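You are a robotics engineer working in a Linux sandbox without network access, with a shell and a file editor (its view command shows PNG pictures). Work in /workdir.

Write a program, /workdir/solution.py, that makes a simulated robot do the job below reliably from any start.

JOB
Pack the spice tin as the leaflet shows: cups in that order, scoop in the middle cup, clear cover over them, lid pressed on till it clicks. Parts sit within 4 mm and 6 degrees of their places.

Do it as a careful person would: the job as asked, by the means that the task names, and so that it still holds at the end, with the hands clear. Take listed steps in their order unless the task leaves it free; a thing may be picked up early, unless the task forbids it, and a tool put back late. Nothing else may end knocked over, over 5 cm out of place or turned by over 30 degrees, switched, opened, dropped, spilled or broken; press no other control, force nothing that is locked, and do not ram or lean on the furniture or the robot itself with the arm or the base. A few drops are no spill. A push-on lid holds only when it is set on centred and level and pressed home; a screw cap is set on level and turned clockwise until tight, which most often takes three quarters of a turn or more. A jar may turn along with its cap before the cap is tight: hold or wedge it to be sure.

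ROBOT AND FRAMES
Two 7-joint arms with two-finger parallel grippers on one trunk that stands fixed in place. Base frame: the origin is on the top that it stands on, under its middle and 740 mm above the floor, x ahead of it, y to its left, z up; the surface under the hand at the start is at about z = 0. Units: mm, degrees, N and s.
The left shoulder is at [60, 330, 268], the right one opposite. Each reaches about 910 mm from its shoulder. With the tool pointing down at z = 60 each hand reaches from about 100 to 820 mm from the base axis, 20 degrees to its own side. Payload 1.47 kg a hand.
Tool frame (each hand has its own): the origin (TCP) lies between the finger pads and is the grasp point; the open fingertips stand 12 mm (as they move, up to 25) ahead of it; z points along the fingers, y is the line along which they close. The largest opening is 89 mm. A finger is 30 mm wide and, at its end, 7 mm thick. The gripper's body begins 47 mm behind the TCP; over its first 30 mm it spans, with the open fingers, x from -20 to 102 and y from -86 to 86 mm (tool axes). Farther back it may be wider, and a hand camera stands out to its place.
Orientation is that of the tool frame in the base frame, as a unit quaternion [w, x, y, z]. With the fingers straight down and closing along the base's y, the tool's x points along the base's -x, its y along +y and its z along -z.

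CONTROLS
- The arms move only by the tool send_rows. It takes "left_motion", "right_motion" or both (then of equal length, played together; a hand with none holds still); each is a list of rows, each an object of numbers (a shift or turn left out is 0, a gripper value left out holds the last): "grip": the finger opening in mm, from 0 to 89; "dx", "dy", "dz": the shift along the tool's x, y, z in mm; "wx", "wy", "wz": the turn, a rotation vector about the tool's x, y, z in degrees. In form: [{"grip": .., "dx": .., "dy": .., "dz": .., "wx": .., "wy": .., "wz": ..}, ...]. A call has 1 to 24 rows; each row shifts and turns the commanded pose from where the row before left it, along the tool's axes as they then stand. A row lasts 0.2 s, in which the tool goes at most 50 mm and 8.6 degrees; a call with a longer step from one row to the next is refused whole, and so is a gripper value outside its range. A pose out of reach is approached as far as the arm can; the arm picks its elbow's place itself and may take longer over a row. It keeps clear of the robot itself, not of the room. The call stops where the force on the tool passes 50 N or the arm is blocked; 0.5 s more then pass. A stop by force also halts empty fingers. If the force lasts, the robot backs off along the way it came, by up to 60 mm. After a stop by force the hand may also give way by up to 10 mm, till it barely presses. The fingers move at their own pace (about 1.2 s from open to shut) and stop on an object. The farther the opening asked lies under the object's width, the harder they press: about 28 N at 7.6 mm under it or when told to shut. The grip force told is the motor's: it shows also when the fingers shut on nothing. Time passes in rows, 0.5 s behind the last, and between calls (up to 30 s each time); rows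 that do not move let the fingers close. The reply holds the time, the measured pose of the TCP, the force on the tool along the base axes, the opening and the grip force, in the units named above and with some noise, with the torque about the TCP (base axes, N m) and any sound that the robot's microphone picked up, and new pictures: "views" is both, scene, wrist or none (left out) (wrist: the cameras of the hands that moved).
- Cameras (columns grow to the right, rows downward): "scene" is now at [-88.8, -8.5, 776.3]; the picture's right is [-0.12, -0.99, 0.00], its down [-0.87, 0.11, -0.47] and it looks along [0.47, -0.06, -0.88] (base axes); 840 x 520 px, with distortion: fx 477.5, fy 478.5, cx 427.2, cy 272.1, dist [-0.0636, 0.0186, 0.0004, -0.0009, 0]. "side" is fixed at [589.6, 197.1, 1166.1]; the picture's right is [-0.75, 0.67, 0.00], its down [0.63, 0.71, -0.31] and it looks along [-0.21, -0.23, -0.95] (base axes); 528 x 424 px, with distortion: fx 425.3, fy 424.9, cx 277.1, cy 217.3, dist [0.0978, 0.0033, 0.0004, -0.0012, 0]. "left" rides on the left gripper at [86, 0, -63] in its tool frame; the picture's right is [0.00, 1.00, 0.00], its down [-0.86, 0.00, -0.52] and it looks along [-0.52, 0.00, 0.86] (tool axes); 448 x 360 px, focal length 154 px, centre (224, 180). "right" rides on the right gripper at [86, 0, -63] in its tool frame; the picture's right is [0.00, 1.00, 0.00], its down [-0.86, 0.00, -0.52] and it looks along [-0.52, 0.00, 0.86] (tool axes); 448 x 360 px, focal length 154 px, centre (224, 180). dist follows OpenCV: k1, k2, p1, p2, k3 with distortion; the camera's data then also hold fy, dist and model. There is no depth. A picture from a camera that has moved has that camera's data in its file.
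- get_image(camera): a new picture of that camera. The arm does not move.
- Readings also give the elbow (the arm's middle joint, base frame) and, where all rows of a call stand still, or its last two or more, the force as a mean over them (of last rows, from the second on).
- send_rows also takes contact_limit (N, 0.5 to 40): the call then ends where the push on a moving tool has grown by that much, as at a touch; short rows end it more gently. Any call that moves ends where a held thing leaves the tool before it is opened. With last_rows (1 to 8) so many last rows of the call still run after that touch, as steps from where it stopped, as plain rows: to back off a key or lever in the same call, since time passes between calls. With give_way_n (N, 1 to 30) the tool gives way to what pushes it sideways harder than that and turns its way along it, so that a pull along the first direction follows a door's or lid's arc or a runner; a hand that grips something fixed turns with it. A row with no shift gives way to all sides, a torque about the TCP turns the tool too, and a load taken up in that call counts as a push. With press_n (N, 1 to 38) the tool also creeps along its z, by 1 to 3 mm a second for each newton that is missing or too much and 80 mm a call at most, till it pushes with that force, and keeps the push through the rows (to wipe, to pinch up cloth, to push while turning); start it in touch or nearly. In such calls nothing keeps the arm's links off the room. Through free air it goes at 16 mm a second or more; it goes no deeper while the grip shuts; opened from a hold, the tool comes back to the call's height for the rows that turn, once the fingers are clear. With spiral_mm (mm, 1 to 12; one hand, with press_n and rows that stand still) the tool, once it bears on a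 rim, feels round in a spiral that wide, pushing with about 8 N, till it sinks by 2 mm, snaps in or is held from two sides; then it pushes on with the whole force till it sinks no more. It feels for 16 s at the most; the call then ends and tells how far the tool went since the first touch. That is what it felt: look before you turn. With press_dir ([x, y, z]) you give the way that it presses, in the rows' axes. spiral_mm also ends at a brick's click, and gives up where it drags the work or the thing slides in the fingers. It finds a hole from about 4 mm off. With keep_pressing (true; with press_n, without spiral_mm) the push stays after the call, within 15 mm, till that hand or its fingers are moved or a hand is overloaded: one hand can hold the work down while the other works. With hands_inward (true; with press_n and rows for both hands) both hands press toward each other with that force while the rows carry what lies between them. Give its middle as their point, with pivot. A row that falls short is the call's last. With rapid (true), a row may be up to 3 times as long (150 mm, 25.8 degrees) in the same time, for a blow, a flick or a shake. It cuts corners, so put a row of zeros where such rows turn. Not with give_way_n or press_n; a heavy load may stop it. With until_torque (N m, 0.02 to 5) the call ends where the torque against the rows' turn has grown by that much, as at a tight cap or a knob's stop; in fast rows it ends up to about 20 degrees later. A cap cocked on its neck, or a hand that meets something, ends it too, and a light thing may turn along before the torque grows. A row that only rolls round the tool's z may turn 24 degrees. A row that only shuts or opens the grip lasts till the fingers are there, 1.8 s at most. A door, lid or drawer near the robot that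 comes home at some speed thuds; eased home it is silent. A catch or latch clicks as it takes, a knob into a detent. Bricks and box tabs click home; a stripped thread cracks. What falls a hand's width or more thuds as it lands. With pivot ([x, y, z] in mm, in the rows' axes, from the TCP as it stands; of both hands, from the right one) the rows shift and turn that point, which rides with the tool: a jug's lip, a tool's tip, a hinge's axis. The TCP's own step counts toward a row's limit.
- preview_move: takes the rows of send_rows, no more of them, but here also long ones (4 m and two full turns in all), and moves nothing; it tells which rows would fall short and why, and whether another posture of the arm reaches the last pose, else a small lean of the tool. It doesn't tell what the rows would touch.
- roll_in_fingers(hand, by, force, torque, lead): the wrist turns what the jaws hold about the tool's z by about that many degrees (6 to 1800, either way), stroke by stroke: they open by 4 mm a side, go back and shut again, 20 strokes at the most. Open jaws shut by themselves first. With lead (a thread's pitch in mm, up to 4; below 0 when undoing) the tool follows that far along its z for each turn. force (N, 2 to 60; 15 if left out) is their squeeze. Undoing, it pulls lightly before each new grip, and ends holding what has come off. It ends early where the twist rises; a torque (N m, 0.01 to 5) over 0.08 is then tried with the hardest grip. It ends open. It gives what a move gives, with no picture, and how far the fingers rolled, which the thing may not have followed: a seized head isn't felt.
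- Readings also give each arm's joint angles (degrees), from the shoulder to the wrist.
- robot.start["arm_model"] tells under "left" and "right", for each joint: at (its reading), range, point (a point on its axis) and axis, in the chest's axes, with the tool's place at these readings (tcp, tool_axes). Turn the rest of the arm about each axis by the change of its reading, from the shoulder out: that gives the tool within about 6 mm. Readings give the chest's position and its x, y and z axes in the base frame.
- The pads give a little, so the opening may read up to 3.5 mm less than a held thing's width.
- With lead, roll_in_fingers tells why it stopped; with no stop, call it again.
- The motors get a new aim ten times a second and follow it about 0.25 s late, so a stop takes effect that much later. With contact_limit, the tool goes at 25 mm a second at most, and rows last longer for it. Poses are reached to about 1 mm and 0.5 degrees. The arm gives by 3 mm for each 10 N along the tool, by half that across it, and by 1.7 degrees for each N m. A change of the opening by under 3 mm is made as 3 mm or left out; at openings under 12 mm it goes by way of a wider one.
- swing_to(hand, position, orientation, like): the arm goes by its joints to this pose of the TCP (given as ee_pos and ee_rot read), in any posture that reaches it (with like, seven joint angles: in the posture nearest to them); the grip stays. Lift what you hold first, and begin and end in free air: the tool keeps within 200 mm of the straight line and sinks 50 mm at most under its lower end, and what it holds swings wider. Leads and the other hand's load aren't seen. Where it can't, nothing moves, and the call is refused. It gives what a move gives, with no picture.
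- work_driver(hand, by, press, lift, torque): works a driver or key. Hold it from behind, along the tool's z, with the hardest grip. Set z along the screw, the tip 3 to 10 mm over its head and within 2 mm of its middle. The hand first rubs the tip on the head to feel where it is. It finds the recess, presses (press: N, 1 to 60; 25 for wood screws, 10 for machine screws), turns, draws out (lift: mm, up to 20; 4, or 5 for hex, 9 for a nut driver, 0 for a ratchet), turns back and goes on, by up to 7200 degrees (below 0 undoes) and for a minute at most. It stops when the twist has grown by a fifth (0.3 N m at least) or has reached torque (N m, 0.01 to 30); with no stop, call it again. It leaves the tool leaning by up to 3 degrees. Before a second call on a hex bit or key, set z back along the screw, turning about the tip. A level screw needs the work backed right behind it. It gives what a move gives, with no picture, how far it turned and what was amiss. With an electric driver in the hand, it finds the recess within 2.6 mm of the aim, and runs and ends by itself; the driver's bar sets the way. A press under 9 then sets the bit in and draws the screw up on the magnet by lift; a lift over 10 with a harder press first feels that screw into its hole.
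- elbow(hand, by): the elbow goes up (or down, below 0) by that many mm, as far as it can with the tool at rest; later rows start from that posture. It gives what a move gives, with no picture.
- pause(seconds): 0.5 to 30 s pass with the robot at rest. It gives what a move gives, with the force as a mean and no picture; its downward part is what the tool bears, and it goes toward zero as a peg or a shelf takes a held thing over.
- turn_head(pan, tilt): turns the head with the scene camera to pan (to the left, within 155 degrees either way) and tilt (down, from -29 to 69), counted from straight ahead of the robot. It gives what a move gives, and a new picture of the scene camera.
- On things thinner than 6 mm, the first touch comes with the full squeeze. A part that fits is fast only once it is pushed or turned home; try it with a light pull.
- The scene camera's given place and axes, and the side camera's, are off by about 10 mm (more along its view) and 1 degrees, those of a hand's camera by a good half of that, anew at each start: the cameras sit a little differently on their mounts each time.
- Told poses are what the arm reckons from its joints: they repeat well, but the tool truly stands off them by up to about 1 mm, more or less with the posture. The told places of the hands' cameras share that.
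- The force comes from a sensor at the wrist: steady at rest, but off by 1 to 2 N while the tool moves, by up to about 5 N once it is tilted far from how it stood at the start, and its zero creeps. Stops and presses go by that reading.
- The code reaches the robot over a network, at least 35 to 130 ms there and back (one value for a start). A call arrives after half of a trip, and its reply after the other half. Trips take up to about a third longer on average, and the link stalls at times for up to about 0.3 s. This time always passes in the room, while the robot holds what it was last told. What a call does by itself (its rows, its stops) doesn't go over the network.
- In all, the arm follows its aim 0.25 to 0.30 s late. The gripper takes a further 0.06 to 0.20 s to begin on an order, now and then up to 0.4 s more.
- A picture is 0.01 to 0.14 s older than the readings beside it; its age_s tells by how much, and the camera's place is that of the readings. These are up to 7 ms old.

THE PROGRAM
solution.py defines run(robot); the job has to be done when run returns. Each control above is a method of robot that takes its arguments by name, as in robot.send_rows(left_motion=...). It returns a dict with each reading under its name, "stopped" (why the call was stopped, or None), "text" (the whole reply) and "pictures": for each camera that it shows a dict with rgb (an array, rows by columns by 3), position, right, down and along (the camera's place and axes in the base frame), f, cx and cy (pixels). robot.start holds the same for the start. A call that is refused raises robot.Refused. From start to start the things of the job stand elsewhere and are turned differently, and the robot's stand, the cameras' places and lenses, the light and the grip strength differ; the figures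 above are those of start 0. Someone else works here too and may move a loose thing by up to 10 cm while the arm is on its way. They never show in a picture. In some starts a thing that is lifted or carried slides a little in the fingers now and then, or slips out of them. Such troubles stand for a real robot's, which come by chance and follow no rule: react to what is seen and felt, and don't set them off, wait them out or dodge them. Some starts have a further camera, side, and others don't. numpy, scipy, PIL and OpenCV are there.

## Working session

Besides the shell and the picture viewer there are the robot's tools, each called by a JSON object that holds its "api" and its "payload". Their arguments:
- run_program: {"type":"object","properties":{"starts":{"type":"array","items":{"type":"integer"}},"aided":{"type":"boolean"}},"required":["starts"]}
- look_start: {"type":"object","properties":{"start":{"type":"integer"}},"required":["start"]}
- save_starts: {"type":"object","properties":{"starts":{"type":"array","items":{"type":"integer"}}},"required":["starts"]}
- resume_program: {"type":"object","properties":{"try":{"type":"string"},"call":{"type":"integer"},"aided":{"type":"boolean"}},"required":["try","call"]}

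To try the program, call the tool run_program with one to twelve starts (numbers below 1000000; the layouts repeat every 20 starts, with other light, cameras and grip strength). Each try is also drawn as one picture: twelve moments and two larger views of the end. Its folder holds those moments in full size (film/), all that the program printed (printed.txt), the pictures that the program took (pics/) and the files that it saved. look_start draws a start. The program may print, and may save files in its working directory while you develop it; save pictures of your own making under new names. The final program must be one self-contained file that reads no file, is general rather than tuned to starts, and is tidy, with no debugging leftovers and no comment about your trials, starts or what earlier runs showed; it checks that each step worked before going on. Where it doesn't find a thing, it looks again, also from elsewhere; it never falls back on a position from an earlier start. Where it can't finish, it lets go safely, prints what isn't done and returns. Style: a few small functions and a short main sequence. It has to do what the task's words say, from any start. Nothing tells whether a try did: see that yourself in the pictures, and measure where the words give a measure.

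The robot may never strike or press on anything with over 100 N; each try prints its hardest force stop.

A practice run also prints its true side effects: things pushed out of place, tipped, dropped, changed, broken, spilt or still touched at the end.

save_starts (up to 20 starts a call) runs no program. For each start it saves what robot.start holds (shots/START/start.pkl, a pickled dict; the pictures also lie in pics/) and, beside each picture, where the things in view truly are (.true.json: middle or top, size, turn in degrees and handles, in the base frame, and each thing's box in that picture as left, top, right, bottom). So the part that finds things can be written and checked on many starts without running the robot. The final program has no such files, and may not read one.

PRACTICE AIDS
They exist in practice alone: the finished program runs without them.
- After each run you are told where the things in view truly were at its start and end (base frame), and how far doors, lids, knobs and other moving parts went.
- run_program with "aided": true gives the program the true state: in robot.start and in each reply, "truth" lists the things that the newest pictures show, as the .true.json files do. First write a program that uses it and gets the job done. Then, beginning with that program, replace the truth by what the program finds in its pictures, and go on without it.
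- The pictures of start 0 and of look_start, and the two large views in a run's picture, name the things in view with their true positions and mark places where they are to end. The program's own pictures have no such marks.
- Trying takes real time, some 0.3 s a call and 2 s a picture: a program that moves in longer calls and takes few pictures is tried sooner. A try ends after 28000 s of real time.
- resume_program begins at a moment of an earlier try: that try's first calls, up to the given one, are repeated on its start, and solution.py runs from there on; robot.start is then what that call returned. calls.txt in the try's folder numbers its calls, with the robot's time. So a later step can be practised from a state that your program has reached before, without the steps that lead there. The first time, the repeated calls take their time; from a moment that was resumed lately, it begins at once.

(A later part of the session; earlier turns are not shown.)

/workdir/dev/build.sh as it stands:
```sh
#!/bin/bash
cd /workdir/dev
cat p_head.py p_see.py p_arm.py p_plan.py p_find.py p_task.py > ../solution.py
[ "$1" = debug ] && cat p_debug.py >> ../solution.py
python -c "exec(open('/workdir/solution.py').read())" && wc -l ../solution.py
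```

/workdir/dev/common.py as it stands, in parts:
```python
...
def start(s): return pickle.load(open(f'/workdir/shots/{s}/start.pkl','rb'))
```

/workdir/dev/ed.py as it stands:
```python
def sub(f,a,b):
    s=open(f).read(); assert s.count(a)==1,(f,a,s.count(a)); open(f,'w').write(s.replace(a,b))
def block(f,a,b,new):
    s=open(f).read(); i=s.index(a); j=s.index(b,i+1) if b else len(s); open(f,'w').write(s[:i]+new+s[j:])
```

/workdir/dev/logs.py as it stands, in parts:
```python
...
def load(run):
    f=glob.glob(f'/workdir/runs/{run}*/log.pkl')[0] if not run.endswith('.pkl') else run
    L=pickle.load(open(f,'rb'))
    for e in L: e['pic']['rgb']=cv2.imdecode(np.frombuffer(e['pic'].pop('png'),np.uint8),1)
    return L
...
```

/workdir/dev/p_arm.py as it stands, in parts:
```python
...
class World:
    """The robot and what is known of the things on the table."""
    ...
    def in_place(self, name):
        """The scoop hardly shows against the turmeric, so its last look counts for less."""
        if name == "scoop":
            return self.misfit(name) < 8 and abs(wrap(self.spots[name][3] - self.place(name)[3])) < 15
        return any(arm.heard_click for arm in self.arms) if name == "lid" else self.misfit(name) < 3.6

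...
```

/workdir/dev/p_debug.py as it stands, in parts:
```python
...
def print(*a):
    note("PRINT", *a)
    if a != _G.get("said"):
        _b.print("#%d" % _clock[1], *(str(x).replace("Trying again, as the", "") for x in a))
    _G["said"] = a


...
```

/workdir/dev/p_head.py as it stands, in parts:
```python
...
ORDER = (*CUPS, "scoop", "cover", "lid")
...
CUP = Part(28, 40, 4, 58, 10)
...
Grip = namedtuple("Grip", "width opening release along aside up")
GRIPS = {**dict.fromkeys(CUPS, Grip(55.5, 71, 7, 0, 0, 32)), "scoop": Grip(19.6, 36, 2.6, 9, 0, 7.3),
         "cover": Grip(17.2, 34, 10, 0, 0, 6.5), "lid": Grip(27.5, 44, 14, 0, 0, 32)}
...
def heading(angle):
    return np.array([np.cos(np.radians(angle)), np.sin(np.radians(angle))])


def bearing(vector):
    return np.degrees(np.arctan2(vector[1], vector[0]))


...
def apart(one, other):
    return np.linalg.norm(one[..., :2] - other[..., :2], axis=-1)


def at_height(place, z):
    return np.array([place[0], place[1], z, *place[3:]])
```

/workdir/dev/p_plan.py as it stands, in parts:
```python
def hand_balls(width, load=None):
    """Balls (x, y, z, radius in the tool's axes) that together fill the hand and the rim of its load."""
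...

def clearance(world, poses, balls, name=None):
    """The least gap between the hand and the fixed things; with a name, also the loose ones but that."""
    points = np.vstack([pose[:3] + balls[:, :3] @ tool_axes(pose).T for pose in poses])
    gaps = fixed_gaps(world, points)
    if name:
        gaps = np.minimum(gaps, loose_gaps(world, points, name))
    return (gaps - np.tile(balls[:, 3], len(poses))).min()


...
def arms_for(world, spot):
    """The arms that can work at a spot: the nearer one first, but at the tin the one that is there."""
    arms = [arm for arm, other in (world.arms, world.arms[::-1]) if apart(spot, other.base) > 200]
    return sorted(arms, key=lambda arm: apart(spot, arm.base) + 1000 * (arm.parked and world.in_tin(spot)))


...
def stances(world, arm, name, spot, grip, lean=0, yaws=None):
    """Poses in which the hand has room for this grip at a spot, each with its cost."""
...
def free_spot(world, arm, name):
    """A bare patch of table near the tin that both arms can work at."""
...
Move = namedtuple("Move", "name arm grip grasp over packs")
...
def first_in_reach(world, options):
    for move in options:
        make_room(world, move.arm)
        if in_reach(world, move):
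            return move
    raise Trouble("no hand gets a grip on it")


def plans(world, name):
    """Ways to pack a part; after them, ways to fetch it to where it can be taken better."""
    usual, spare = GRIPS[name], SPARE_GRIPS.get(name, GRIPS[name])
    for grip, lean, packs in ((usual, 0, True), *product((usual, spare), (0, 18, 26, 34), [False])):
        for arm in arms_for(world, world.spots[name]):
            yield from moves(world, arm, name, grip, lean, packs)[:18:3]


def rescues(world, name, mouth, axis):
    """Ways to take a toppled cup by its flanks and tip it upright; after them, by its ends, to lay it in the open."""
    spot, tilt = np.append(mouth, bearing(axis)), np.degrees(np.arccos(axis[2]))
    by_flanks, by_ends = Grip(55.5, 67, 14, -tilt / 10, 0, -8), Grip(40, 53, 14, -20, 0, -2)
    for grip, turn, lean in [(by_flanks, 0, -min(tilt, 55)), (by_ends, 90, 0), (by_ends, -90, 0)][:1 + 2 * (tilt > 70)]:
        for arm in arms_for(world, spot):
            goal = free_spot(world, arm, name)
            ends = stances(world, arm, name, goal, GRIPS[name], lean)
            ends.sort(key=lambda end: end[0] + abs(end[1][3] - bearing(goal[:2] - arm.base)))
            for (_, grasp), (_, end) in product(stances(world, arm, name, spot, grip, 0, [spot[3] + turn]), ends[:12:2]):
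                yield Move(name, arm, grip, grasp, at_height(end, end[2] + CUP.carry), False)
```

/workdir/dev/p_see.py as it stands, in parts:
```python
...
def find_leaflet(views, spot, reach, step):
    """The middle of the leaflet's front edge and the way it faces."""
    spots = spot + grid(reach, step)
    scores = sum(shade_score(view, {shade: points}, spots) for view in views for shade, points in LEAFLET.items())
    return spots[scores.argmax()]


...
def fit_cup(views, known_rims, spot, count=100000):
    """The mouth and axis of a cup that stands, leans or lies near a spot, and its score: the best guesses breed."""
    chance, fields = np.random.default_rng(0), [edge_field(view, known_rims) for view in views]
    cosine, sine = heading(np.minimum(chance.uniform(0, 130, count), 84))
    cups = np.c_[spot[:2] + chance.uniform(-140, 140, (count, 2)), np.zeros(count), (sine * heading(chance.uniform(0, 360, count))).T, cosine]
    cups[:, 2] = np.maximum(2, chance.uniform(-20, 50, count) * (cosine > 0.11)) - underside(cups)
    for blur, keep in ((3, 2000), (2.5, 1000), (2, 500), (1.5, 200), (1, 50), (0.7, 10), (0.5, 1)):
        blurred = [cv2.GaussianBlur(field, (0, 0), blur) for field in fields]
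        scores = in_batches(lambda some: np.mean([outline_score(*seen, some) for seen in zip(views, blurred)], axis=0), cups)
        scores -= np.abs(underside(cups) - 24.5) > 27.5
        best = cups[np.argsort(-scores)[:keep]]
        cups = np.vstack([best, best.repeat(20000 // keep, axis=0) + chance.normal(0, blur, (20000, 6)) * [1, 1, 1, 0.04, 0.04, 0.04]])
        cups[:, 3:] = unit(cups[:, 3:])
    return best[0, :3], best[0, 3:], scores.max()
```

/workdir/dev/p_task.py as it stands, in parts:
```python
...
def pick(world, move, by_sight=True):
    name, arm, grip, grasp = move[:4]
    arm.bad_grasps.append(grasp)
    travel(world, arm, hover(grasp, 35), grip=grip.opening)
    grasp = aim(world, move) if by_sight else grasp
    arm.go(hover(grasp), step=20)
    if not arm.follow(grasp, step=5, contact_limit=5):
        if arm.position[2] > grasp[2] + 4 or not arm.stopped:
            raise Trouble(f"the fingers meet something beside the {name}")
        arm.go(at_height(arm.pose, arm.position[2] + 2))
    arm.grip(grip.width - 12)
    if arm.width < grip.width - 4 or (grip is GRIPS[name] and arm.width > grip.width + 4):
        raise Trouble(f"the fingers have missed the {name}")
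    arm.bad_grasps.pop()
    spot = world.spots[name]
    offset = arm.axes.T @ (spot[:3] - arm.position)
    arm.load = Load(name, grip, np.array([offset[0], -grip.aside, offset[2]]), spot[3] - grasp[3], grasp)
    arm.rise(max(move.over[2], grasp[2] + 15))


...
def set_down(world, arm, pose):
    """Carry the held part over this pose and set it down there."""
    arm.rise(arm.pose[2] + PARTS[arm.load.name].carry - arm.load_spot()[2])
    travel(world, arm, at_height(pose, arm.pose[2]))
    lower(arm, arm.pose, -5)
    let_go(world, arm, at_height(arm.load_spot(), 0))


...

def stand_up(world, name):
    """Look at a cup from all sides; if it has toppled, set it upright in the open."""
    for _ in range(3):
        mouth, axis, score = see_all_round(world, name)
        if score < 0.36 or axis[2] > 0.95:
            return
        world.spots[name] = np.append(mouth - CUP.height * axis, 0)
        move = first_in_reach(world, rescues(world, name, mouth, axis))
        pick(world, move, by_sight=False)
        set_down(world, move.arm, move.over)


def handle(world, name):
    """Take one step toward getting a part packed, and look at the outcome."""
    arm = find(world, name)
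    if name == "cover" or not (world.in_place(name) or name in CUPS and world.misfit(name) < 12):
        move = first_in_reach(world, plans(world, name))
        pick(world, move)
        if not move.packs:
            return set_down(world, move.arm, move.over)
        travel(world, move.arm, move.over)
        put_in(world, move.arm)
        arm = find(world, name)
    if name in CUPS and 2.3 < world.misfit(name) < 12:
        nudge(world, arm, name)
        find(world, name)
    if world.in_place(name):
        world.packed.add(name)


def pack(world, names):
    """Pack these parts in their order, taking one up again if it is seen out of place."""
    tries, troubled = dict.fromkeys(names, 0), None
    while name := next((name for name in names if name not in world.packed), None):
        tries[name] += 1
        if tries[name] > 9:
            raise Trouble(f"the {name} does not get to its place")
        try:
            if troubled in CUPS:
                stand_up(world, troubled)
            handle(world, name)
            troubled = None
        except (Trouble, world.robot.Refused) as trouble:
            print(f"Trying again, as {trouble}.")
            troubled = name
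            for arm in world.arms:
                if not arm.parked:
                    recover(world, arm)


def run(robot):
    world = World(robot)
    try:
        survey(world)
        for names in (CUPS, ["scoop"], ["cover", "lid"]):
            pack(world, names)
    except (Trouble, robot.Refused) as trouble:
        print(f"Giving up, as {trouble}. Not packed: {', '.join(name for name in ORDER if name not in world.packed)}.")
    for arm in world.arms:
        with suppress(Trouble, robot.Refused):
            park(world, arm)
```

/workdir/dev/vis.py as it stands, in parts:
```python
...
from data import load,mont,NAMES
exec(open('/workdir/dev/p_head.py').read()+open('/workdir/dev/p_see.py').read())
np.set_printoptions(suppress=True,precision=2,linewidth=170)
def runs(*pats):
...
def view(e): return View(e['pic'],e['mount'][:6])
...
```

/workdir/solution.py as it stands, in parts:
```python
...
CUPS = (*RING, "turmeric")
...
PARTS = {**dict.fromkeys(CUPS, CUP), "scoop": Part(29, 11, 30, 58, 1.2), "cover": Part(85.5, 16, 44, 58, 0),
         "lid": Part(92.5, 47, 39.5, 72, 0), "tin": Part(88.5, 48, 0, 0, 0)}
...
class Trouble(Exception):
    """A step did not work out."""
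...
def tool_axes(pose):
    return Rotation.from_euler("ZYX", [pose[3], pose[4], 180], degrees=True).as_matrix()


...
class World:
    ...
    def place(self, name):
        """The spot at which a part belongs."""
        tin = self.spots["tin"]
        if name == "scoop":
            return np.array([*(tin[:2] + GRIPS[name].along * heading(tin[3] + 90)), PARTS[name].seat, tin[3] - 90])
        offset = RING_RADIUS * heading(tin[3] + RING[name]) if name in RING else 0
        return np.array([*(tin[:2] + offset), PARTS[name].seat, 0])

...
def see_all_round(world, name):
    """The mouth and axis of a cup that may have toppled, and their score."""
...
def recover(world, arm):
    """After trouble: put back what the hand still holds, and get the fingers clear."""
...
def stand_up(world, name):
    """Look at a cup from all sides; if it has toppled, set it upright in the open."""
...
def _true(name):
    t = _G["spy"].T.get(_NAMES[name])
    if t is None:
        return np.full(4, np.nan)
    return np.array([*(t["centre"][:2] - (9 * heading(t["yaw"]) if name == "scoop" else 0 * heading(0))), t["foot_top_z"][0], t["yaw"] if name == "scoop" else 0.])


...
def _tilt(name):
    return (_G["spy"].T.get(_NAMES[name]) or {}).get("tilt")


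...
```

```bash
cd /workdir; sed 's/array//g; s/  */ /g' runs/033_start75/notes.txt | awk '{n=substr($2,2)+0; if(n>=331&&n<=337)print}' | cut -c1-200; cd dev; python - <<'EOF'
from vis import *
for b,L in runs('033_start75'):
    for e in L:
        if 150<e['call']<350 and e['cam']=='left': print(e['call'],e['tag'],e['state']['left_ee_pos'],e['state']['left_joint angles'],e['state']['left_elbow'])
import pickle
print(pickle.load(open('/workdir/shots/0/start.pkl','rb'))['arm_model']['left']['range'])
EOF
```

```text
 373.6 #331 preview: left hand would fall short: row 2 (row 2: joint 6, 7 at its end (1 is at the shoulder); short by 40.0 mm and 11.0 degrees; another posture of the arm 
 375.0 #332 follow left [217. 197.5 380. -59.7 -0.2] miss [ 0. -0.2 0.8] 88.1
 389.8 #336 follow right [191.5 -19.9 202.3 -45. 0. ] miss [-0.3 0.4 -0.6] 88.3
153 start [220.1, 29.1, 203.2] [-1.6, -43.9, 54.4, 142.0, 36.8, 71.2, 90.4] [-119.8, 282.1, 500.0]
156 start [228.4, 55.3, 170.6] [-3.7, -46.1, 56.6, 148.0, 40.0, 67.9, 98.3] [-127.8, 274.0, 492.0]
159 start [243.8, 22.9, 169.9] [8.9, -26.2, 47.8, 144.1, 23.5, 56.1, 22.8] [-42.0, 307.0, 547.2]
162 start [213.6, 6.6, 170.1] [27.4, -21.3, 35.9, 144.3, 14.9, 54.3, -54.4] [-13.0, 332.9, 555.9]
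165 start [195.7, 37.3, 169.4] [45.2, -26.3, 19.2, 150.9, 10.5, 54.6, -140.2] [-12.0, 378.1, 553.0]
168 find cumin [220.3, 30.4, 137.9] [40.5, -18.8, 21.4, 150.7, 9.3, 47.3, -127.4] [11.0, 347.0, 561.1]
172 aim cumin [249.6, 33.0, 113.2] [24.9, -13.7, 33.1, 149.9, 10.9, 42.5, -41.3] [24.1, 314.9, 562.9]
174 aim cumin [250.7, 32.0, 78.9] [23.7, -7.7, 34.7, 152.1, 7.5, 34.1, -38.4] [50.8, 300.9, 564.0]
183 start [186.5, 149.6, 110.6] [23.2, -54.0, 38.4, 172.5, 35.6, 59.5, 28.4] [-149.0, 383.9, 472.9]
190 start [187.2, 149.0, 202.6] [35.5, -55.7, 16.4, 161.6, 14.2, 73.4, 40.7] [-121.8, 442.0, 475.0]
194 start [190.0, 173.7, 169.9] [48.8, -57.6, 1.3, 168.9, 1.2, 68.9, 129.1] [-85.3, 494.0, 468.9]
197 start [211.3, 145.2, 170.0] [70.5, -48.5, -18.9, 163.6, -15.9, 64.4, 54.9] [14.0, 511.1, 498.9]
200 start [182.2, 124.9, 170.0] [95.2, -55.3, -34.0, 162.9, -29.2, 69.5, -15.2] [109.0, 543.1, 471.0]
204 start [161.5, 153.4, 170.0] [69.7, -58.3, -9.2, 168.8, -8.4, 69.3, -122.3] [-9.1, 541.1, 465.9]
224 start [305.2, 7.4, 202.9] [68.1, 18.7, -19.6, 98.3, -173.3, -64.3, 166.6] [129.1, 206.3, 529.8]
227 start [280.3, 11.8, 170.0] [63.8, 16.4, -10.5, 106.3, -176.5, -57.6, 44.2] [127.1, 216.1, 534.9]
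230 start [301.9, -17.4, 170.2] [76.2, 25.2, -28.9, 96.7, -166.5, -61.7, 125.2] [124.0, 174.0, 514.0]
234 start [329.8, 4.7, 170.2] [101.3, 54.8, -86.4, 102.4, -124.3, -79.7, 175.7] [64.0, 83.1, 433.9]
243 find cumin [305.6, 8.0, 137.4] [106.0, 53.6, -84.5, 110.2, -123.1, -74.1, 174.9] [44.0, 86.1, 438.0]
249 aim cumin [309.8, 2.6, 113.3] [92.1, 35.9, -56.0, 105.5, -145.3, -58.1, 169.9] [96.0, 133.0, 488.0]
251 aim cumin [309.4, 2.1, 79.2] [93.2, 40.8, -58.3, 108.4, -137.5, -55.7, 163.4] [93.1, 116.0, 471.9]
259 align [186.1, 148.9, 111.6] [144.3, 42.1, -112.0, 152.0, -133.0, -57.3, 175.5] [-59.1, 183.9, 499.2]
261 align [186.1, 149.1, 111.4] [143.9, 43.2, -112.4, 152.7, -131.7, -58.0, 174.2] [-62.0, 181.0, 495.1]
269 find cumin [185.7, 149.4, 137.0] [145.6, 45.9, -117.0, 150.8, -134.0, -63.3, 174.2] [-72.9, 182.2, 488.9]
273 find urad [411.1, 178.0, 137.7] [73.2, 32.0, -67.1, 112.4, -145.2, -59.0, 169.7] [156.2, 179.0, 505.8]
277 aim urad [410.4, 177.5, 113.9] [66.7, 29.7, -56.8, 113.0, -149.6, -53.9, 114.8] [168.2, 191.1, 507.9]
279 aim urad [409.5, 177.6, 78.0] [63.3, 32.2, -53.3, 115.4, -145.6, -49.3, 110.6] [179.9, 185.7, 498.8]
286 align [214.8, 199.4, 111.0] [144.2, 29.4, -121.4, 153.3, -146.0, -48.4, 115.0] [-11.0, 222.8, 537.0]
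288 align [217.3, 199.9, 111.8] [143.4, 29.3, -121.0, 152.9, -146.1, -48.6, 115.2] [-9.8, 222.1, 537.0]
295 find urad [216.1, 197.8, 137.7] [146.4, 32.4, -126.0, 151.0, -147.1, -54.3, 114.8] [-26.1, 222.1, 532.0]
[[-175.0, 175.0], [-116.0, 118.0], [-175.0, 175.0], [-3.0, 181.0], [-175.0, 175.0], [-95.0, 178.0], [-175.0, 175.0]]
```

```bash
cd /workdir/dev; python - <<'EOF'
from ed import *
block('p_plan.py','def rescues(',None,'''def rescues(world, name, mouth, axis):
    """Ways to take a toppled cup by its flanks and tip it up; the hand leans sideways, so that the wrist stays bent."""
    spot, tilt = np.append(mouth, bearing(axis)), np.degrees(np.arccos(axis[2]))
    grip = Grip(44, 66, 16, -8 * np.hypot(*axis[:2]), 0, max(-8, 20 - mouth[2]))
    share = min(1, tilt / 55)
    ways = [(0, 0, -55 * share), (180, -20 * share, 34 * share)] if tilt < 120 else [(turn, 26, -55) for turn in (0, 90, 180, 270)]
    for (turn, before, after), arm in product(ways, arms_for(world, spot)):
        for _, grasp in stances(world, arm, None, spot, grip, before, [spot[3] + turn]):
            goal = free_spot(world, arm, name)
            sideways = bearing(goal[:2] - arm.base) + np.copysign(60, grasp[3] - bearing(spot[:2] - arm.base))
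            ends = stances(world, arm, name, goal, GRIPS[name], after)
            for _, end in sorted(ends, key=lambda option: option[0] + abs(option[1][3] - sideways))[:12:2]:
                yield Move(name, arm, grip, grasp, at_height(end, end[2] + CUP.carry), False)
''')
sub('p_task.py','''        if arm.position[2] > grasp[2] + 4 or not arm.stopped:''','''        if arm.position[2] > grasp[2] + (4 if by_sight else 30) or not arm.stopped:''')
sub('p_task.py','arm.position[2] + 2))','arm.position[2] + 3))')
sub('p_see.py','''    cosine, sine = heading(np.minimum(chance.uniform(0, 130, count), 84))
''','''    cosine, sine = heading(np.interp(chance.uniform(0, 1, count), (0, 0.62, 0.96, 0.961), (0, 84, 84, 178)))
''')
EOF
grep -n "name)" p_plan.py | head -20
```

```text
22:def loose_gaps(world, points, name):
37:        gaps = np.minimum(gaps, loose_gaps(world, points, name))
111:        gap = clearance(world, [pose], hand_balls(grip.opening), name)
119:def free_spot(world, arm, name):
122:    gaps = np.minimum(fixed_gaps(world, spots) - 20, loose_gaps(world, spots, name)) - PARTS[name].radius
129:    return np.array([*spots[usable][costs[usable].argmin(), :3], world.place(name)[3]])
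139:    goal = at_height(world.place(name), carry) if packs else free_spot(world, arm, name)
163:    onward = next(routes(world, arm, lifted, over, grip.width, name), None)
175:def plans(world, name):
191:            goal = free_spot(world, arm, name)
```

```bash
cd /workdir/dev; sed -i 's/if score < 0.36 or/if score < 0.3 or/' p_task.py; cat x_drop.py; grep -n "leaflet" ../runs/033_start73/notes.txt | head -3; ls ../runs/033_start73
```

```text
def _run(robot):
    robot.start["arm_model"] = {"left": {"point": [[60, 330, 0]]}, "right": {"point": [[60, -330, 0]]}}
    world = World(robot)
    arm = world.arms[1]
    arm.look()
    home = _true("scoop")
    for up, fall, release in ((6, 3, 2.6), (7, 1.5, 2.6), (7.5, 0.7, 2.6), (7.5, 0, 2.6), (7, 1.5, 4.5), (7, 1.5, 1.9)):
        out = []
        for k in range(11):
            s = _true("scoop")
            grasp = grasp_pose(s, Grip(19.6, 36, 2.6, 9, 0, up), arm.pose[3] + wrap(2 * (s[3] - arm.pose[3])) / 2, 0)
            arm.follow(at_height(grasp, 50), grasp, step=8, grip=30)
            arm.grip(7.6)
            if arm.width < 16:
                out.append("miss")
                arm.follow(at_height(grasp, 50), grip=30)
                arm.look()
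                continue
            over = grasp_pose(home, Grip(19.6, 36, 2.6, 9, 0, up), arm.pose[3] + wrap(2 * (home[3] - arm.pose[3])) / 2, 0)
            arm.follow(at_height(grasp, 60), at_height(over, 60), step=15)
            arm.follow(at_height(over, grasp[2] + fall), step=2.5, contact_limit=3)
            arm.look()
            a, za = _true("scoop"), arm.position[2] - grasp[2]
            arm.grip(arm.width + release)
            arm.settle()
            arm.follow(at_height(arm.pose, 60), step=10)
            arm.look()
            d = _true("scoop") - a
            out.append("%.1f:%+.0f%+.0f%+.0fd" % (za, d[:2] @ heading(a[3]), d[:2] @ heading(a[3] + 90), wrap(d[3])))
        _b.print(up, fall, release, " ".join(out))
    _G["world"].spots["tin"] = np.zeros(4)
calls.txt
film
film.png
log.pkl
notes.txt
pics
printed.txt
solution.py
```

```bash
cd /workdir/dev; cat > mkres.py <<'EOF'
# mkres.py run:call ... -> x_res.py (world state for resume_program)
from vis import *
out={}
for a in sys.argv[1:]:
    r,c=a.split(':'); c=int(c)
    for b,L in runs(r):
        e=[e for e in L if e['call']>c][0]
        mounts={cam:[x['used'].tolist() for x in L if x['cam']==cam and x['call']<=e['call']][-1] for cam in('left','right')}
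        for cam in mounts:
            later=[x['used'].tolist() for x in L if x['cam']==cam and x['used'].any()]
            if later: mounts[cam]=later[-1]
        lf=e['T']['leaflet']; yaw=lf['yaw']+90
        t=float([l.split()[1] for l in open('/workdir/runs/%s/calls.txt'%b) if l.split()[0]==str(c)][0])
        out[t]=dict(spots={k:v.tolist() for k,v in e['spots'].items()},mounts=mounts,leaflet=[*(np.array(lf['centre'][:2])-FRONT*heading(yaw)).tolist(),0,yaw] if (FRONT:=110) else 0)
open('/workdir/dev/x_res.py','w').write('''

_STATES = %r


def _run(robot):
    robot.start["arm_model"] = {"left": {"point": [[60, 330, 0]]}, "right": {"point": [[60, -330, 0]]}}
    state = _STATES[min(_STATES, key=lambda t: abs(t - robot.start["t"]))]
    world = World(robot)
    world.spots, world.leaflet = {k: np.array(v) for k, v in state["spots"].items()}, np.array(state["leaflet"])
    world.packed = {name for name in ORDER[:-1] if world.in_place(name)}
    for arm in world.arms:
        arm.mount = np.array(state["mounts"][arm.side])
        arm.parked = apart(arm.pose, arm.rest) < 20
    resumed(world)
'''%out)
print({t:s['leaflet'] for t,s in out.items()})
EOF
python - <<'EOF'
from vis import *
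for b,L in runs('033_start73'):
    e=L[20]; print(e['T']['leaflet'])
    V=[view(e) for e in L if e['tag']=='calibrate']
    print(find_leaflet(V,np.array([530.,-25,0,0]),(60,40,0,4),(2,3,1,.8)))
EOF
sed -n 278,285p ../runs/033_start73/calls.txt; sed -n 208,215p ../runs/033_start74/calls.txt; sed -n 364,371p ../runs/033_start79/calls.txt
```

```text
{'name': 'leaflet', 'centre': [646.0, -25.0, 133.0], 'size': [420.0, 193.0, 265.0], 'yaw': -88.0, 'tilt': 0, 'foot_top_z': [0.0, 265.0]}
[542.  -37.    0.    1.6]
278 335.9 s send_rows
279 336.9 s send_rows
280 336.9 s get_image
281 337.9 s send_rows
282 339.1 s send_rows
283 340.1 s send_rows
284 340.1 s preview_move
285 341.7 s send_rows
208 254.2 s send_rows
209 255.2 s send_rows
210 255.2 s get_image
211 256.2 s send_rows
212 257.4 s send_rows
213 258.4 s send_rows
214 258.6 s preview_move
215 260.3 s send_rows
364 444.7 s send_rows
365 445.8 s send_rows
366 445.9 s get_image
367 447.0 s send_rows
368 448.0 s send_rows
369 449.1 s send_rows
370 449.2 s preview_move
371 450.8 s send_rows
```

```bash
cd /workdir/dev; sed -i 's/FRONT:=110/FRONT:=103/' mkres.py; python mkres.py 033_start73:283 033_start74:213 033_start79:369; cat > x_up.py <<'EOF'


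def resumed(world):
    name = next(name for name in CUPS if name not in world.packed)
    for _ in range(3):
        try:
            stand_up(world, name)
            break
        except Trouble as trouble:
            print(trouble)
            for arm in world.arms:
                if not arm.parked:
                    recover(world, arm)
    print(name, _true(name), _tilt(name))
_report = lambda: None
EOF
./build.sh debug; cat x_res.py x_up.py >> ../solution.py
```

```text
{340.1: [543.0627448170331, -28.5946481603576, 0, 2.0], 258.4: [533.3919460965502, -129.9770415030088, 0, 5.0], 449.1: [517.3919460965502, 250.9770415030088, 0, -5.0]}
1173 ../solution.py
```

{"api": "resume_program", "payload": {"try": "runs/033_start73", "call": 283, "aided": true}}

```text
start 73: the program ran to its end; ended at 452 s after 88 calls; force stops 0; side effects: none; picture: runs/034_start73/film.png
truly, at the start (base frame, mm): round spice tin middle [387.0, 59.0, 24.0], turned 13.0 degrees; turmeric cup middle [128.0, 26.0, 20.0], turned 133.0 degrees; chilli powder cup middle [283.0, 305.0, 20.0], turned -82.0 degrees; mustard seed cup middle [425.0, -256.0, 20.0], turned 22.0 degrees; urad dal cup middle [119.0, 241.0, 20.0], turned 163.0 degrees; cumin seed cup middle [113.0, -172.0, 20.0], turned -161.0 degrees; fennel seed cup middle [490.0, 273.0, 20.0], turned 152.0 degrees; red lentil cup middle [209.0, 136.0, 20.0], turned 120.0 degrees; brass spice scoop middle [189.0, -170.0, 6.0], turned 25.0 degrees; clear inner cover middle [380.0, 501.0, 8.0], turned -126.0 degrees; spice tin lid middle [352.0, -471.0, 24.0], turned -98.0 degrees; leaflet middle [646.0, -25.0, 133.0], turned -88.0 degrees
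truly, at the end (base frame, mm): round spice tin middle [387.0, 59.0, 24.0], turned 13.0 degrees; turmeric cup middle [128.0, 26.0, 20.0], turned 133.0 degrees; chilli powder cup middle [283.0, 305.0, 20.0], turned -82.0 degrees; mustard seed cup middle [425.0, -256.0, 20.0], turned 22.0 degrees; urad dal cup middle [119.0, 241.0, 20.0], turned 163.0 degrees; cumin seed cup middle [325.0, 68.0, 30.0], turned -93.0 degrees; fennel seed cup middle [358.0, 10.0, 24.0], turned 152.0 degrees; red lentil cup middle [416.0, 10.0, 24.0], turned -180.0 degrees; brass spice scoop middle [189.0, -170.0, 6.0], turned 25.0 degrees; clear inner cover middle [380.0, 501.0, 8.0], turned -126.0 degrees; spice tin lid middle [352.0, -471.0, 24.0], turned -98.0 degrees; leaflet middle [646.0, -25.0, 133.0], turned -88.0 degrees
#26 the cumin has left the fingers
#55 the cumin has left the fingers
#84 the cumin has left the fingers
#87 cumin [325.  68.  -9.   0.] 84
END t 452 cpu 5.9
```

{"api": "resume_program", "payload": {"try": "runs/033_start74", "call": 213, "aided": true}}

```text
start 74: the program ran to its end; ended at 327 s after 47 calls; force stops 0; side effects: none; picture: runs/035_start74/film.png
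truly, at the start (base frame, mm): round spice tin middle [353.0, -220.0, 24.0], turned -88.0 degrees; turmeric cup middle [411.0, -383.0, 20.0], turned 25.0 degrees; chilli powder cup middle [468.0, -17.0, 20.0], turned -97.0 degrees; mustard seed cup middle [299.0, -406.0, 20.0], turned -177.0 degrees; urad dal cup middle [183.0, -80.0, 20.0], turned 140.0 degrees; cumin seed cup middle [141.0, -174.0, 20.0], turned 1.0 degrees; fennel seed cup middle [343.0, -42.0, 20.0], turned -153.0 degrees; red lentil cup middle [345.0, 139.0, 20.0], turned -43.0 degrees; brass spice scoop middle [267.0, -565.0, 6.0], turned 180.0 degrees; clear inner cover middle [197.0, 149.0, 8.0], turned -177.0 degrees; spice tin lid middle [483.0, -641.0, 24.0], turned -60.0 degrees; leaflet middle [636.0, -121.0, 133.0], turned -85.0 degrees
truly, at the end (base frame, mm): round spice tin middle [353.0, -220.0, 24.0], turned -88.0 degrees; turmeric cup middle [411.0, -383.0, 20.0], turned 25.0 degrees; chilli powder cup middle [468.0, -17.0, 20.0], turned -97.0 degrees; mustard seed cup middle [299.0, -406.0, 20.0], turned -177.0 degrees; urad dal cup middle [183.0, -80.0, 20.0], turned 140.0 degrees; cumin seed cup middle [141.0, -174.0, 20.0], turned 1.0 degrees; fennel seed cup middle [343.0, -42.0, 20.0], turned -153.0 degrees; red lentil cup middle [459.0, -311.0, 20.0], turned 100.0 degrees; brass spice scoop middle [267.0, -565.0, 6.0], turned 180.0 degrees; clear inner cover middle [197.0, 149.0, 8.0], turned -177.0 degrees; spice tin lid middle [483.0, -641.0, 24.0], turned -60.0 degrees; leaflet middle [636.0, -121.0, 133.0], turned -85.0 degrees
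#46 lentil [ 459. -311.    0.    0.] 0
END t 326 cpu 4.0
```

{"api": "resume_program", "payload": {"try": "runs/033_start79", "call": 369, "aided": true}}

```text
start 79: the program ran to its end; ended at 578 s after 79 calls; force stops 0; side effects: none; picture: runs/036_start79/film.png
truly, at the start (base frame, mm): round spice tin middle [334.0, 197.0, 24.0], turned -2.0 degrees; turmeric cup middle [129.0, 38.0, 20.0], turned 107.0 degrees; chilli powder cup middle [282.0, 336.0, 20.0], turned 89.0 degrees; mustard seed cup middle [334.0, -65.0, 20.0], turned -30.0 degrees; urad dal cup middle [205.0, 351.0, 20.0], turned 94.0 degrees; cumin seed cup middle [168.0, 226.0, 20.0], turned -90.0 degrees; fennel seed cup middle [144.0, 508.0, 20.0], turned -55.0 degrees; red lentil cup middle [409.0, 359.0, 20.0], turned -116.0 degrees; brass spice scoop middle [205.0, -166.0, 6.0], turned 1.0 degrees; clear inner cover middle [443.0, 609.0, 8.0], turned -29.0 degrees; spice tin lid middle [614.0, -117.0, 24.0], turned -30.0 degrees; leaflet middle [620.0, 242.0, 133.0], turned -95.0 degrees
truly, at the end (base frame, mm): round spice tin middle [334.0, 197.0, 24.0], turned -2.0 degrees; turmeric cup middle [129.0, 38.0, 20.0], turned 107.0 degrees; chilli powder cup middle [413.0, 333.0, 20.0], turned -126.0 degrees; mustard seed cup middle [362.0, 248.0, 24.0], turned -30.0 degrees; urad dal cup middle [305.0, 246.0, 24.0], turned 95.0 degrees; cumin seed cup middle [276.0, 196.0, 24.0], turned -90.0 degrees; fennel seed cup middle [305.0, 146.0, 24.0], turned -55.0 degrees; red lentil cup middle [363.0, 148.0, 24.0], turned -116.0 degrees; brass spice scoop middle [205.0, -166.0, 6.0], turned 1.0 degrees; clear inner cover middle [443.0, 609.0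, 8.0], turned -29.0 degrees; spice tin lid middle [614.0, -117.0, 24.0], turned -30.0 degrees; leaflet middle [620.0, 242.0, 133.0], turned -95.0 degrees
#78 chilli [413. 333.   0.   0.] 0
END t 577 cpu 6.1
```

```bash
cd /workdir; sed 's/array//g; s/  */ /g' runs/034_start73/notes.txt | awk '{n=substr($2,2)+0; if(n>=17&&n<=30)print}' | cut -c1-200; for r in 035_start74 036_start79; do grep -E "ALLR|PLAN|FAILED|grip" runs/$r/notes.txt | sed 's/  */ /g' | cut -c1-170; done; cd dev; python logs.py 034_start73 1 3 start
```

```text
 365.4 #19 follow left [339.3 66.5 110. -9.1 0. ] miss [0.1 0.1 0.5] 66.0
 366.6 #20 follow left [339.3 66.5 75. -9.1 0. ] miss [ 0.3 -0.3 -0.4] 66.0
 369.1 #22 follow left [339.3 66.5 43.4 -9.1 0. ] FAILED miss [ 0.1 -0.2 20.3] 66.0
 370.1 #23 follow left [339.4 66.3 66.7 -9.2 0.2] miss [-0.3 0.4 -0.9] 66.0
 371.5 #24 grip 32 44.9
 373.0 #25 TRUTH moved cumin seed cup [329.0, 67.0, 30.0] [325.0, 72.0, 30.0] -99.0 -97.0
 373.0 #25 STOPPED stopped in row 5 (left hand): the held thing left the tool; the commanded pose is now the measured one [337.7, 67.2, 114.2] [249.0, -619.9, 378.4]
 374.0 #26 follow left [339.4 66.3 117.4 -9.2 0.2] FAILED miss [-1.7 1. -3.5] 32.0
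 374.0 #26 PRINT the cumin has left the fingers
 376.2 #28 grip 42.0 42.2
 377.2 #29 follow left [337.7 67.3 120. -9.2 0.5] miss [ 0.2 -0.1 -0.1] 42.2
 275.1 #15 ALLROUND lentil err [-0.3 1.7 -1.1] mouth [ 387.3 -239.6 31.1] tilt 83.91 84 head 132.42 score 0.53
 275.1 #16 PLAN lentil right 44 [ 392.7 -245.5 46.5 132.4 0. ] [ 460. -317.2 117.4 90. -55. ] ASIDE
 291.1 #22 grip 32 55.5
 304.8 #28 follow right [ 460. -317.2 32. 90. -55. ] FAILED miss [ 0.9 0.4 16.7] 55.5
 306.1 #29 grip 71.5 71.8
 325.8 #46 ALLROUND lentil err [-0.3 0.6 -1. ] mouth [ 458.7 -310.5 39. ] tilt 0.27 0 head -133.61 score 0.75
 467.3 #15 ALLROUND chilli err [ 1. 1.2 -2.5] mouth [475.1 227.3 -2.5] tilt 179.46 180 head 63.96 score 0.7
 467.3 #16 PLAN chilli left 44 [472.8 228.4 44.8 154. 26. ] [416.4 333.7 117.4 60. -55. ] ASIDE
 486.4 #23 grip 32 50.9
 502.9 #29 follow left [416.4 333.7 -0.7 60. -55. ] FAILED miss [ 0.3 0.2 36.2] 50.9
 504.2 #30 grip 66.9 66.9
 525.9 #47 ALLROUND chilli err [-0.2 1.6 -1.1] mouth [452.1 363.9 27.4] tilt 82.85 84 head 55.22 score 0.63
 525.9 #48 PLAN chilli left 44 [447.6 357.4 43.4 55.2 0. ] [416.4 333.7 117.4 60. -55. ] ASIDE
 540.3 #54 grip 32 55.1
 553.8 #60 follow left [416.4 333.7 33.4 60. -55. ] FAILED miss [-0.9 0.1 15.3] 54.7
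 555.2 #61 grip 70.7 70.7
 576.7 #78 ALLROUND chilli err [-0.1 1. -1.8] mouth [413.8 333.9 38.2] tilt 2.63 0 head -6.59 score 0.72
```

```bash
cd /workdir/dev; python - <<'EOF'
from ed import *
block('p_plan.py','def loose_gaps(','def clearance(','''def gaps_to(world, points, name):
    """How far points are from a loose thing; of the tin, only its wall counts."""
    spot, part = world.spots[name], PARTS[name]
    beside = apart(points, spot) - part.radius
    return np.maximum(np.abs(beside + 1) - 1 if name == "tin" else beside, points[:, 2] - spot[2] - part.height)


def loose_gaps(world, points, name):
    return np.min([gaps_to(world, points, other) for other in world.spots if other != name], axis=0)


''')
open('p_plan.py','a').write('''

def blocker(world, move):
    """A cup that stands where the fingers have to go, or None."""
    hand = move.grasp[:3] + hand_balls(move.grip.opening)[:, :3] @ tool_axes(move.grasp).T
    return next((other for other in CUPS if other != move.name and gaps_to(world, hand, other).min() < 4), None)
''')
block('p_task.py','def stand_up(','def handle(','''def stand_up(world, name):
    """Look at a cup from all sides; if it has toppled, clear the way to it and set it upright in the open."""
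    for _ in range(6):
        mouth, axis, score = see_all_round(world, name)
        if score < 0.3 or axis[2] > 0.95:
            return
        world.spots[name] = np.append(mouth - CUP.height / 2 * (axis + [0, 0, 1]), 0)
        move = first_in_reach(world, rescues(world, name, mouth, axis))
        if other := blocker(world, move):
            world.packed.discard(other)
            move = first_in_reach(world, (move for move in plans(world, other) if not move.packs))
        pick(world, move, by_sight=move.name != name)
        set_down(world, move.arm, move.over)


''')
block('p_task.py','def pack(','def run(','''def pack(world, names):
    """Pack these parts in their order, taking one up again if it is seen out of place."""
    tries, step = dict.fromkeys(names, 0), handle
    while name := next((name for name in names if name not in world.packed), None):
        tries[name] += 1
        if tries[name] > 10:
            raise Trouble(f"the {name} does not get to its place")
        if not attempt(world, handle, name) and name in CUPS:
            attempt(world, stand_up, name)


''')
sub('p_task.py','tries, step = dict.fromkeys(names, 0), handle','tries = dict.fromkeys(names, 0)')
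sub('p_task.py','def pack(','''def attempt(world, step, name):
    """Take a step and tell whether it went through; if not, get the hands clear."""
    try:
        step(world, name)
        return True
    except (Trouble, world.robot.Refused) as trouble:
        print(f"Trying again, as {trouble}.")
    for arm in world.arms:
        if not arm.parked:
            recover(world, arm)
    return False


def pack(''')
EOF
./build.sh debug; cat x_res.py x_up.py >> ../solution.py
```

```text
1187 ../solution.py
```

{"api": "resume_program", "payload": {"try": "runs/033_start73", "call": 283, "aided": true}}

```text
start 73: the program ran to its end; ended at 406 s after 51 calls; force stops 0; side effects: none; picture: runs/037_start73/film.png
truly, at the start (base frame, mm): round spice tin middle [387.0, 59.0, 24.0], turned 13.0 degrees; turmeric cup middle [128.0, 26.0, 20.0], turned 133.0 degrees; chilli powder cup middle [283.0, 305.0, 20.0], turned -82.0 degrees; mustard seed cup middle [425.0, -256.0, 20.0], turned 22.0 degrees; urad dal cup middle [119.0, 241.0, 20.0], turned 163.0 degrees; cumin seed cup middle [113.0, -172.0, 20.0], turned -161.0 degrees; fennel seed cup middle [490.0, 273.0, 20.0], turned 152.0 degrees; red lentil cup middle [209.0, 136.0, 20.0], turned 120.0 degrees; brass spice scoop middle [189.0, -170.0, 6.0], turned 25.0 degrees; clear inner cover middle [380.0, 501.0, 8.0], turned -126.0 degrees; spice tin lid middle [352.0, -471.0, 24.0], turned -98.0 degrees; leaflet middle [646.0, -25.0, 133.0], turned -88.0 degrees
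truly, at the end (base frame, mm): round spice tin middle [315.0, -33.0, 24.0], turned 12.0 degrees; turmeric cup middle [128.0, 26.0, 20.0], turned 133.0 degrees; chilli powder cup middle [283.0, 305.0, 20.0], turned -82.0 degrees; mustard seed cup middle [425.0, -256.0, 20.0], turned 22.0 degrees; urad dal cup middle [119.0, 241.0, 20.0], turned 163.0 degrees; cumin seed cup middle [258.0, -25.0, 30.0], turned -133.0 degrees; fennel seed cup middle [292.0, -68.0, 24.0], turned 154.0 degrees; red lentil cup middle [345.0, -80.0, 24.0], turned 179.0 degrees; brass spice scoop middle [189.0, -170.0, 6.0], turned 25.0 degrees; clear inner cover middle [380.0, 501.0, 8.0], turned -126.0 degrees; spice tin lid middle [352.0, -471.0, 24.0], turned -98.0 degrees; leaflet middle [646.0, -25.0, 133.0], turned -88.0 degrees
#50 cumin [258. -25.  -7.   0.] 84
END t 404 cpu 4.7
```

```bash
cd /workdir; sed 's/array//g; s/  */ /g' runs/037_start73/notes.txt | awk '{n=substr($2,2)+0; if(n>=15)print}' | cut -c1-200; cd dev; python logs.py 037_start73 1 3 aim
```

```text
 356.5 #15 ALLROUND cumin err [-1.5 1.6 -4.1] mouth [347.2 65.6 26.4] tilt 88.51 84 head -8.66 score 0.6
 356.5 #16 PLAN cumin left 44 [339.3 66.8 43.4 -8.7 0. ] [226.4 93.7 117.4 60. -55. ] ASIDE
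 356.5 #17 PLAN fennel left 55.5 [357.2 9.7 57.7 -30. 0. ] [290. -70. 111.7 -30. 0. ] ASIDE
 365.3 #20 follow left [357.2 9.7 117.7 -30. 0. ] miss [0.3 0.2 0.4] 71.1
 365.3 #21 tin tin (([-0.2, -0.1, 0. , 0. ]), ([ 0.9, -0.8, 0. , 0. ])) 0
 365.3 #21 sight fennel True [358.3 9.7 4. 0. ] err [0.3 0.7 0. 0. ] tilt 0 off place [0.3 0.6 0. 0. ]
 366.6 #22 follow left [358.3 9.7 82.7 -30. 0. ] miss [-0.4 -0.5 -0.7] 71.1
 366.6 #23 tin tin (([-0.4, -0.3, 0. , 0. ]), ([-0.2, -0.2, 0. , 0. ])) 0
 366.6 #23 sight fennel True [358.1 9.3 4. 0. ] err [0.1 0.3 0. 0. ] tilt 0 off place [0.3 0.4 0. 0. ]
 367.6 #24 follow left [358.1 9.3 82.7 -30. 0. ] miss [ 0.1 -0. 0.9] 71.1
 369.6 #25 follow left [358.1 9.3 57.7 -30. 0. ] miss [-0.3 0.3 -0.7] 71.1
 375.2 #26 grip 43.5 56.1
 376.8 #27 TRUTH moved round spice tin [388.0, 60.0, 24.0] [387.0, 54.0, 49.0] 13.0 10.0
 376.8 #27 follow left [358.1 9.3 111.7 -30. 0. ] miss [ 0.7 1.6 -2.5] 57.1
 377.8 #28 TRUTH moved round spice tin [387.0, 54.0, 49.0] [385.0, 51.0, 52.0] 10.0 10.0
 377.8 #28 follow left [358.1 9.3 114.9 -30. 0. ] miss [-0.1 -0.6 -0. ] 57.1
 379.4 #30 TRUTH moved round spice tin [385.0, 51.0, 52.0] [317.0, -28.0, 51.0] 10.0 10.0
 379.4 #30 follow left [290. -70. 114.9 -30. 0. ] miss [-0.1 -0.2 -0.2] 56.8
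 381.6 #31 TRUTH moved round spice tin [317.0, -28.0, 51.0] [320.0, -25.0, 46.0] 10.0 11.0
 382.6 #32 follow left [290. -70. 49.5 -30. 0. ] FAILED miss [ 0.8 -0.1 54.3] 56.1
 382.6 #32 lower fennel -5 49.33 [0.3, 0.2, -3.1] [0.09, -0.03, 0.01]
 384.1 #33 TRUTH moved round spice tin [320.0, -25.0, 46.0] [315.0, -33.0, 24.0] 11.0 12.0
 384.1 #33 TRUTH moved cumin seed cup [298.0, 28.0, 42.0] [258.0, -25.0, 30.0] 69.0 -133.0
 384.1 #33 grip 63.1 63.6
 386.4 #35 follow left [291. -70. 129.8 -30. -0. ] miss [-0.6 -0.1 -0.4] 63.6
 388.5 #37 follow left [327.5 68.6 202.3 -30. 0. ] miss [-0.6 0.7 0.6] 87.7
 393.4 #40 follow left [327.2 93.6 170. 90.7 0. ] miss [ 0.7 -0.4 0.1] 87.7
 397.0 #43 follow left [352.5 68.9 170. 0.7 0. ] miss [-0.8 -0.6 -0.3] 87.7
 400.7 #46 follow left [327.8 43.6 170. -89.3 0. ] miss [0.3 0. 0.2] 87.7
 404.4 #49 follow left [ 302.5 68.3 170. -179.3 0. ] miss [-0.5 0. -0.1] 87.7
 404.4 #50 ALLROUND cumin err [ 88.1 -53.5 -6.8] mouth [346. -79.9 43.1] tilt 4.23 84 head -96.08 score 0.64
 404.4 #50 PRINT cumin [258. -25. -7. 0.] 84
```

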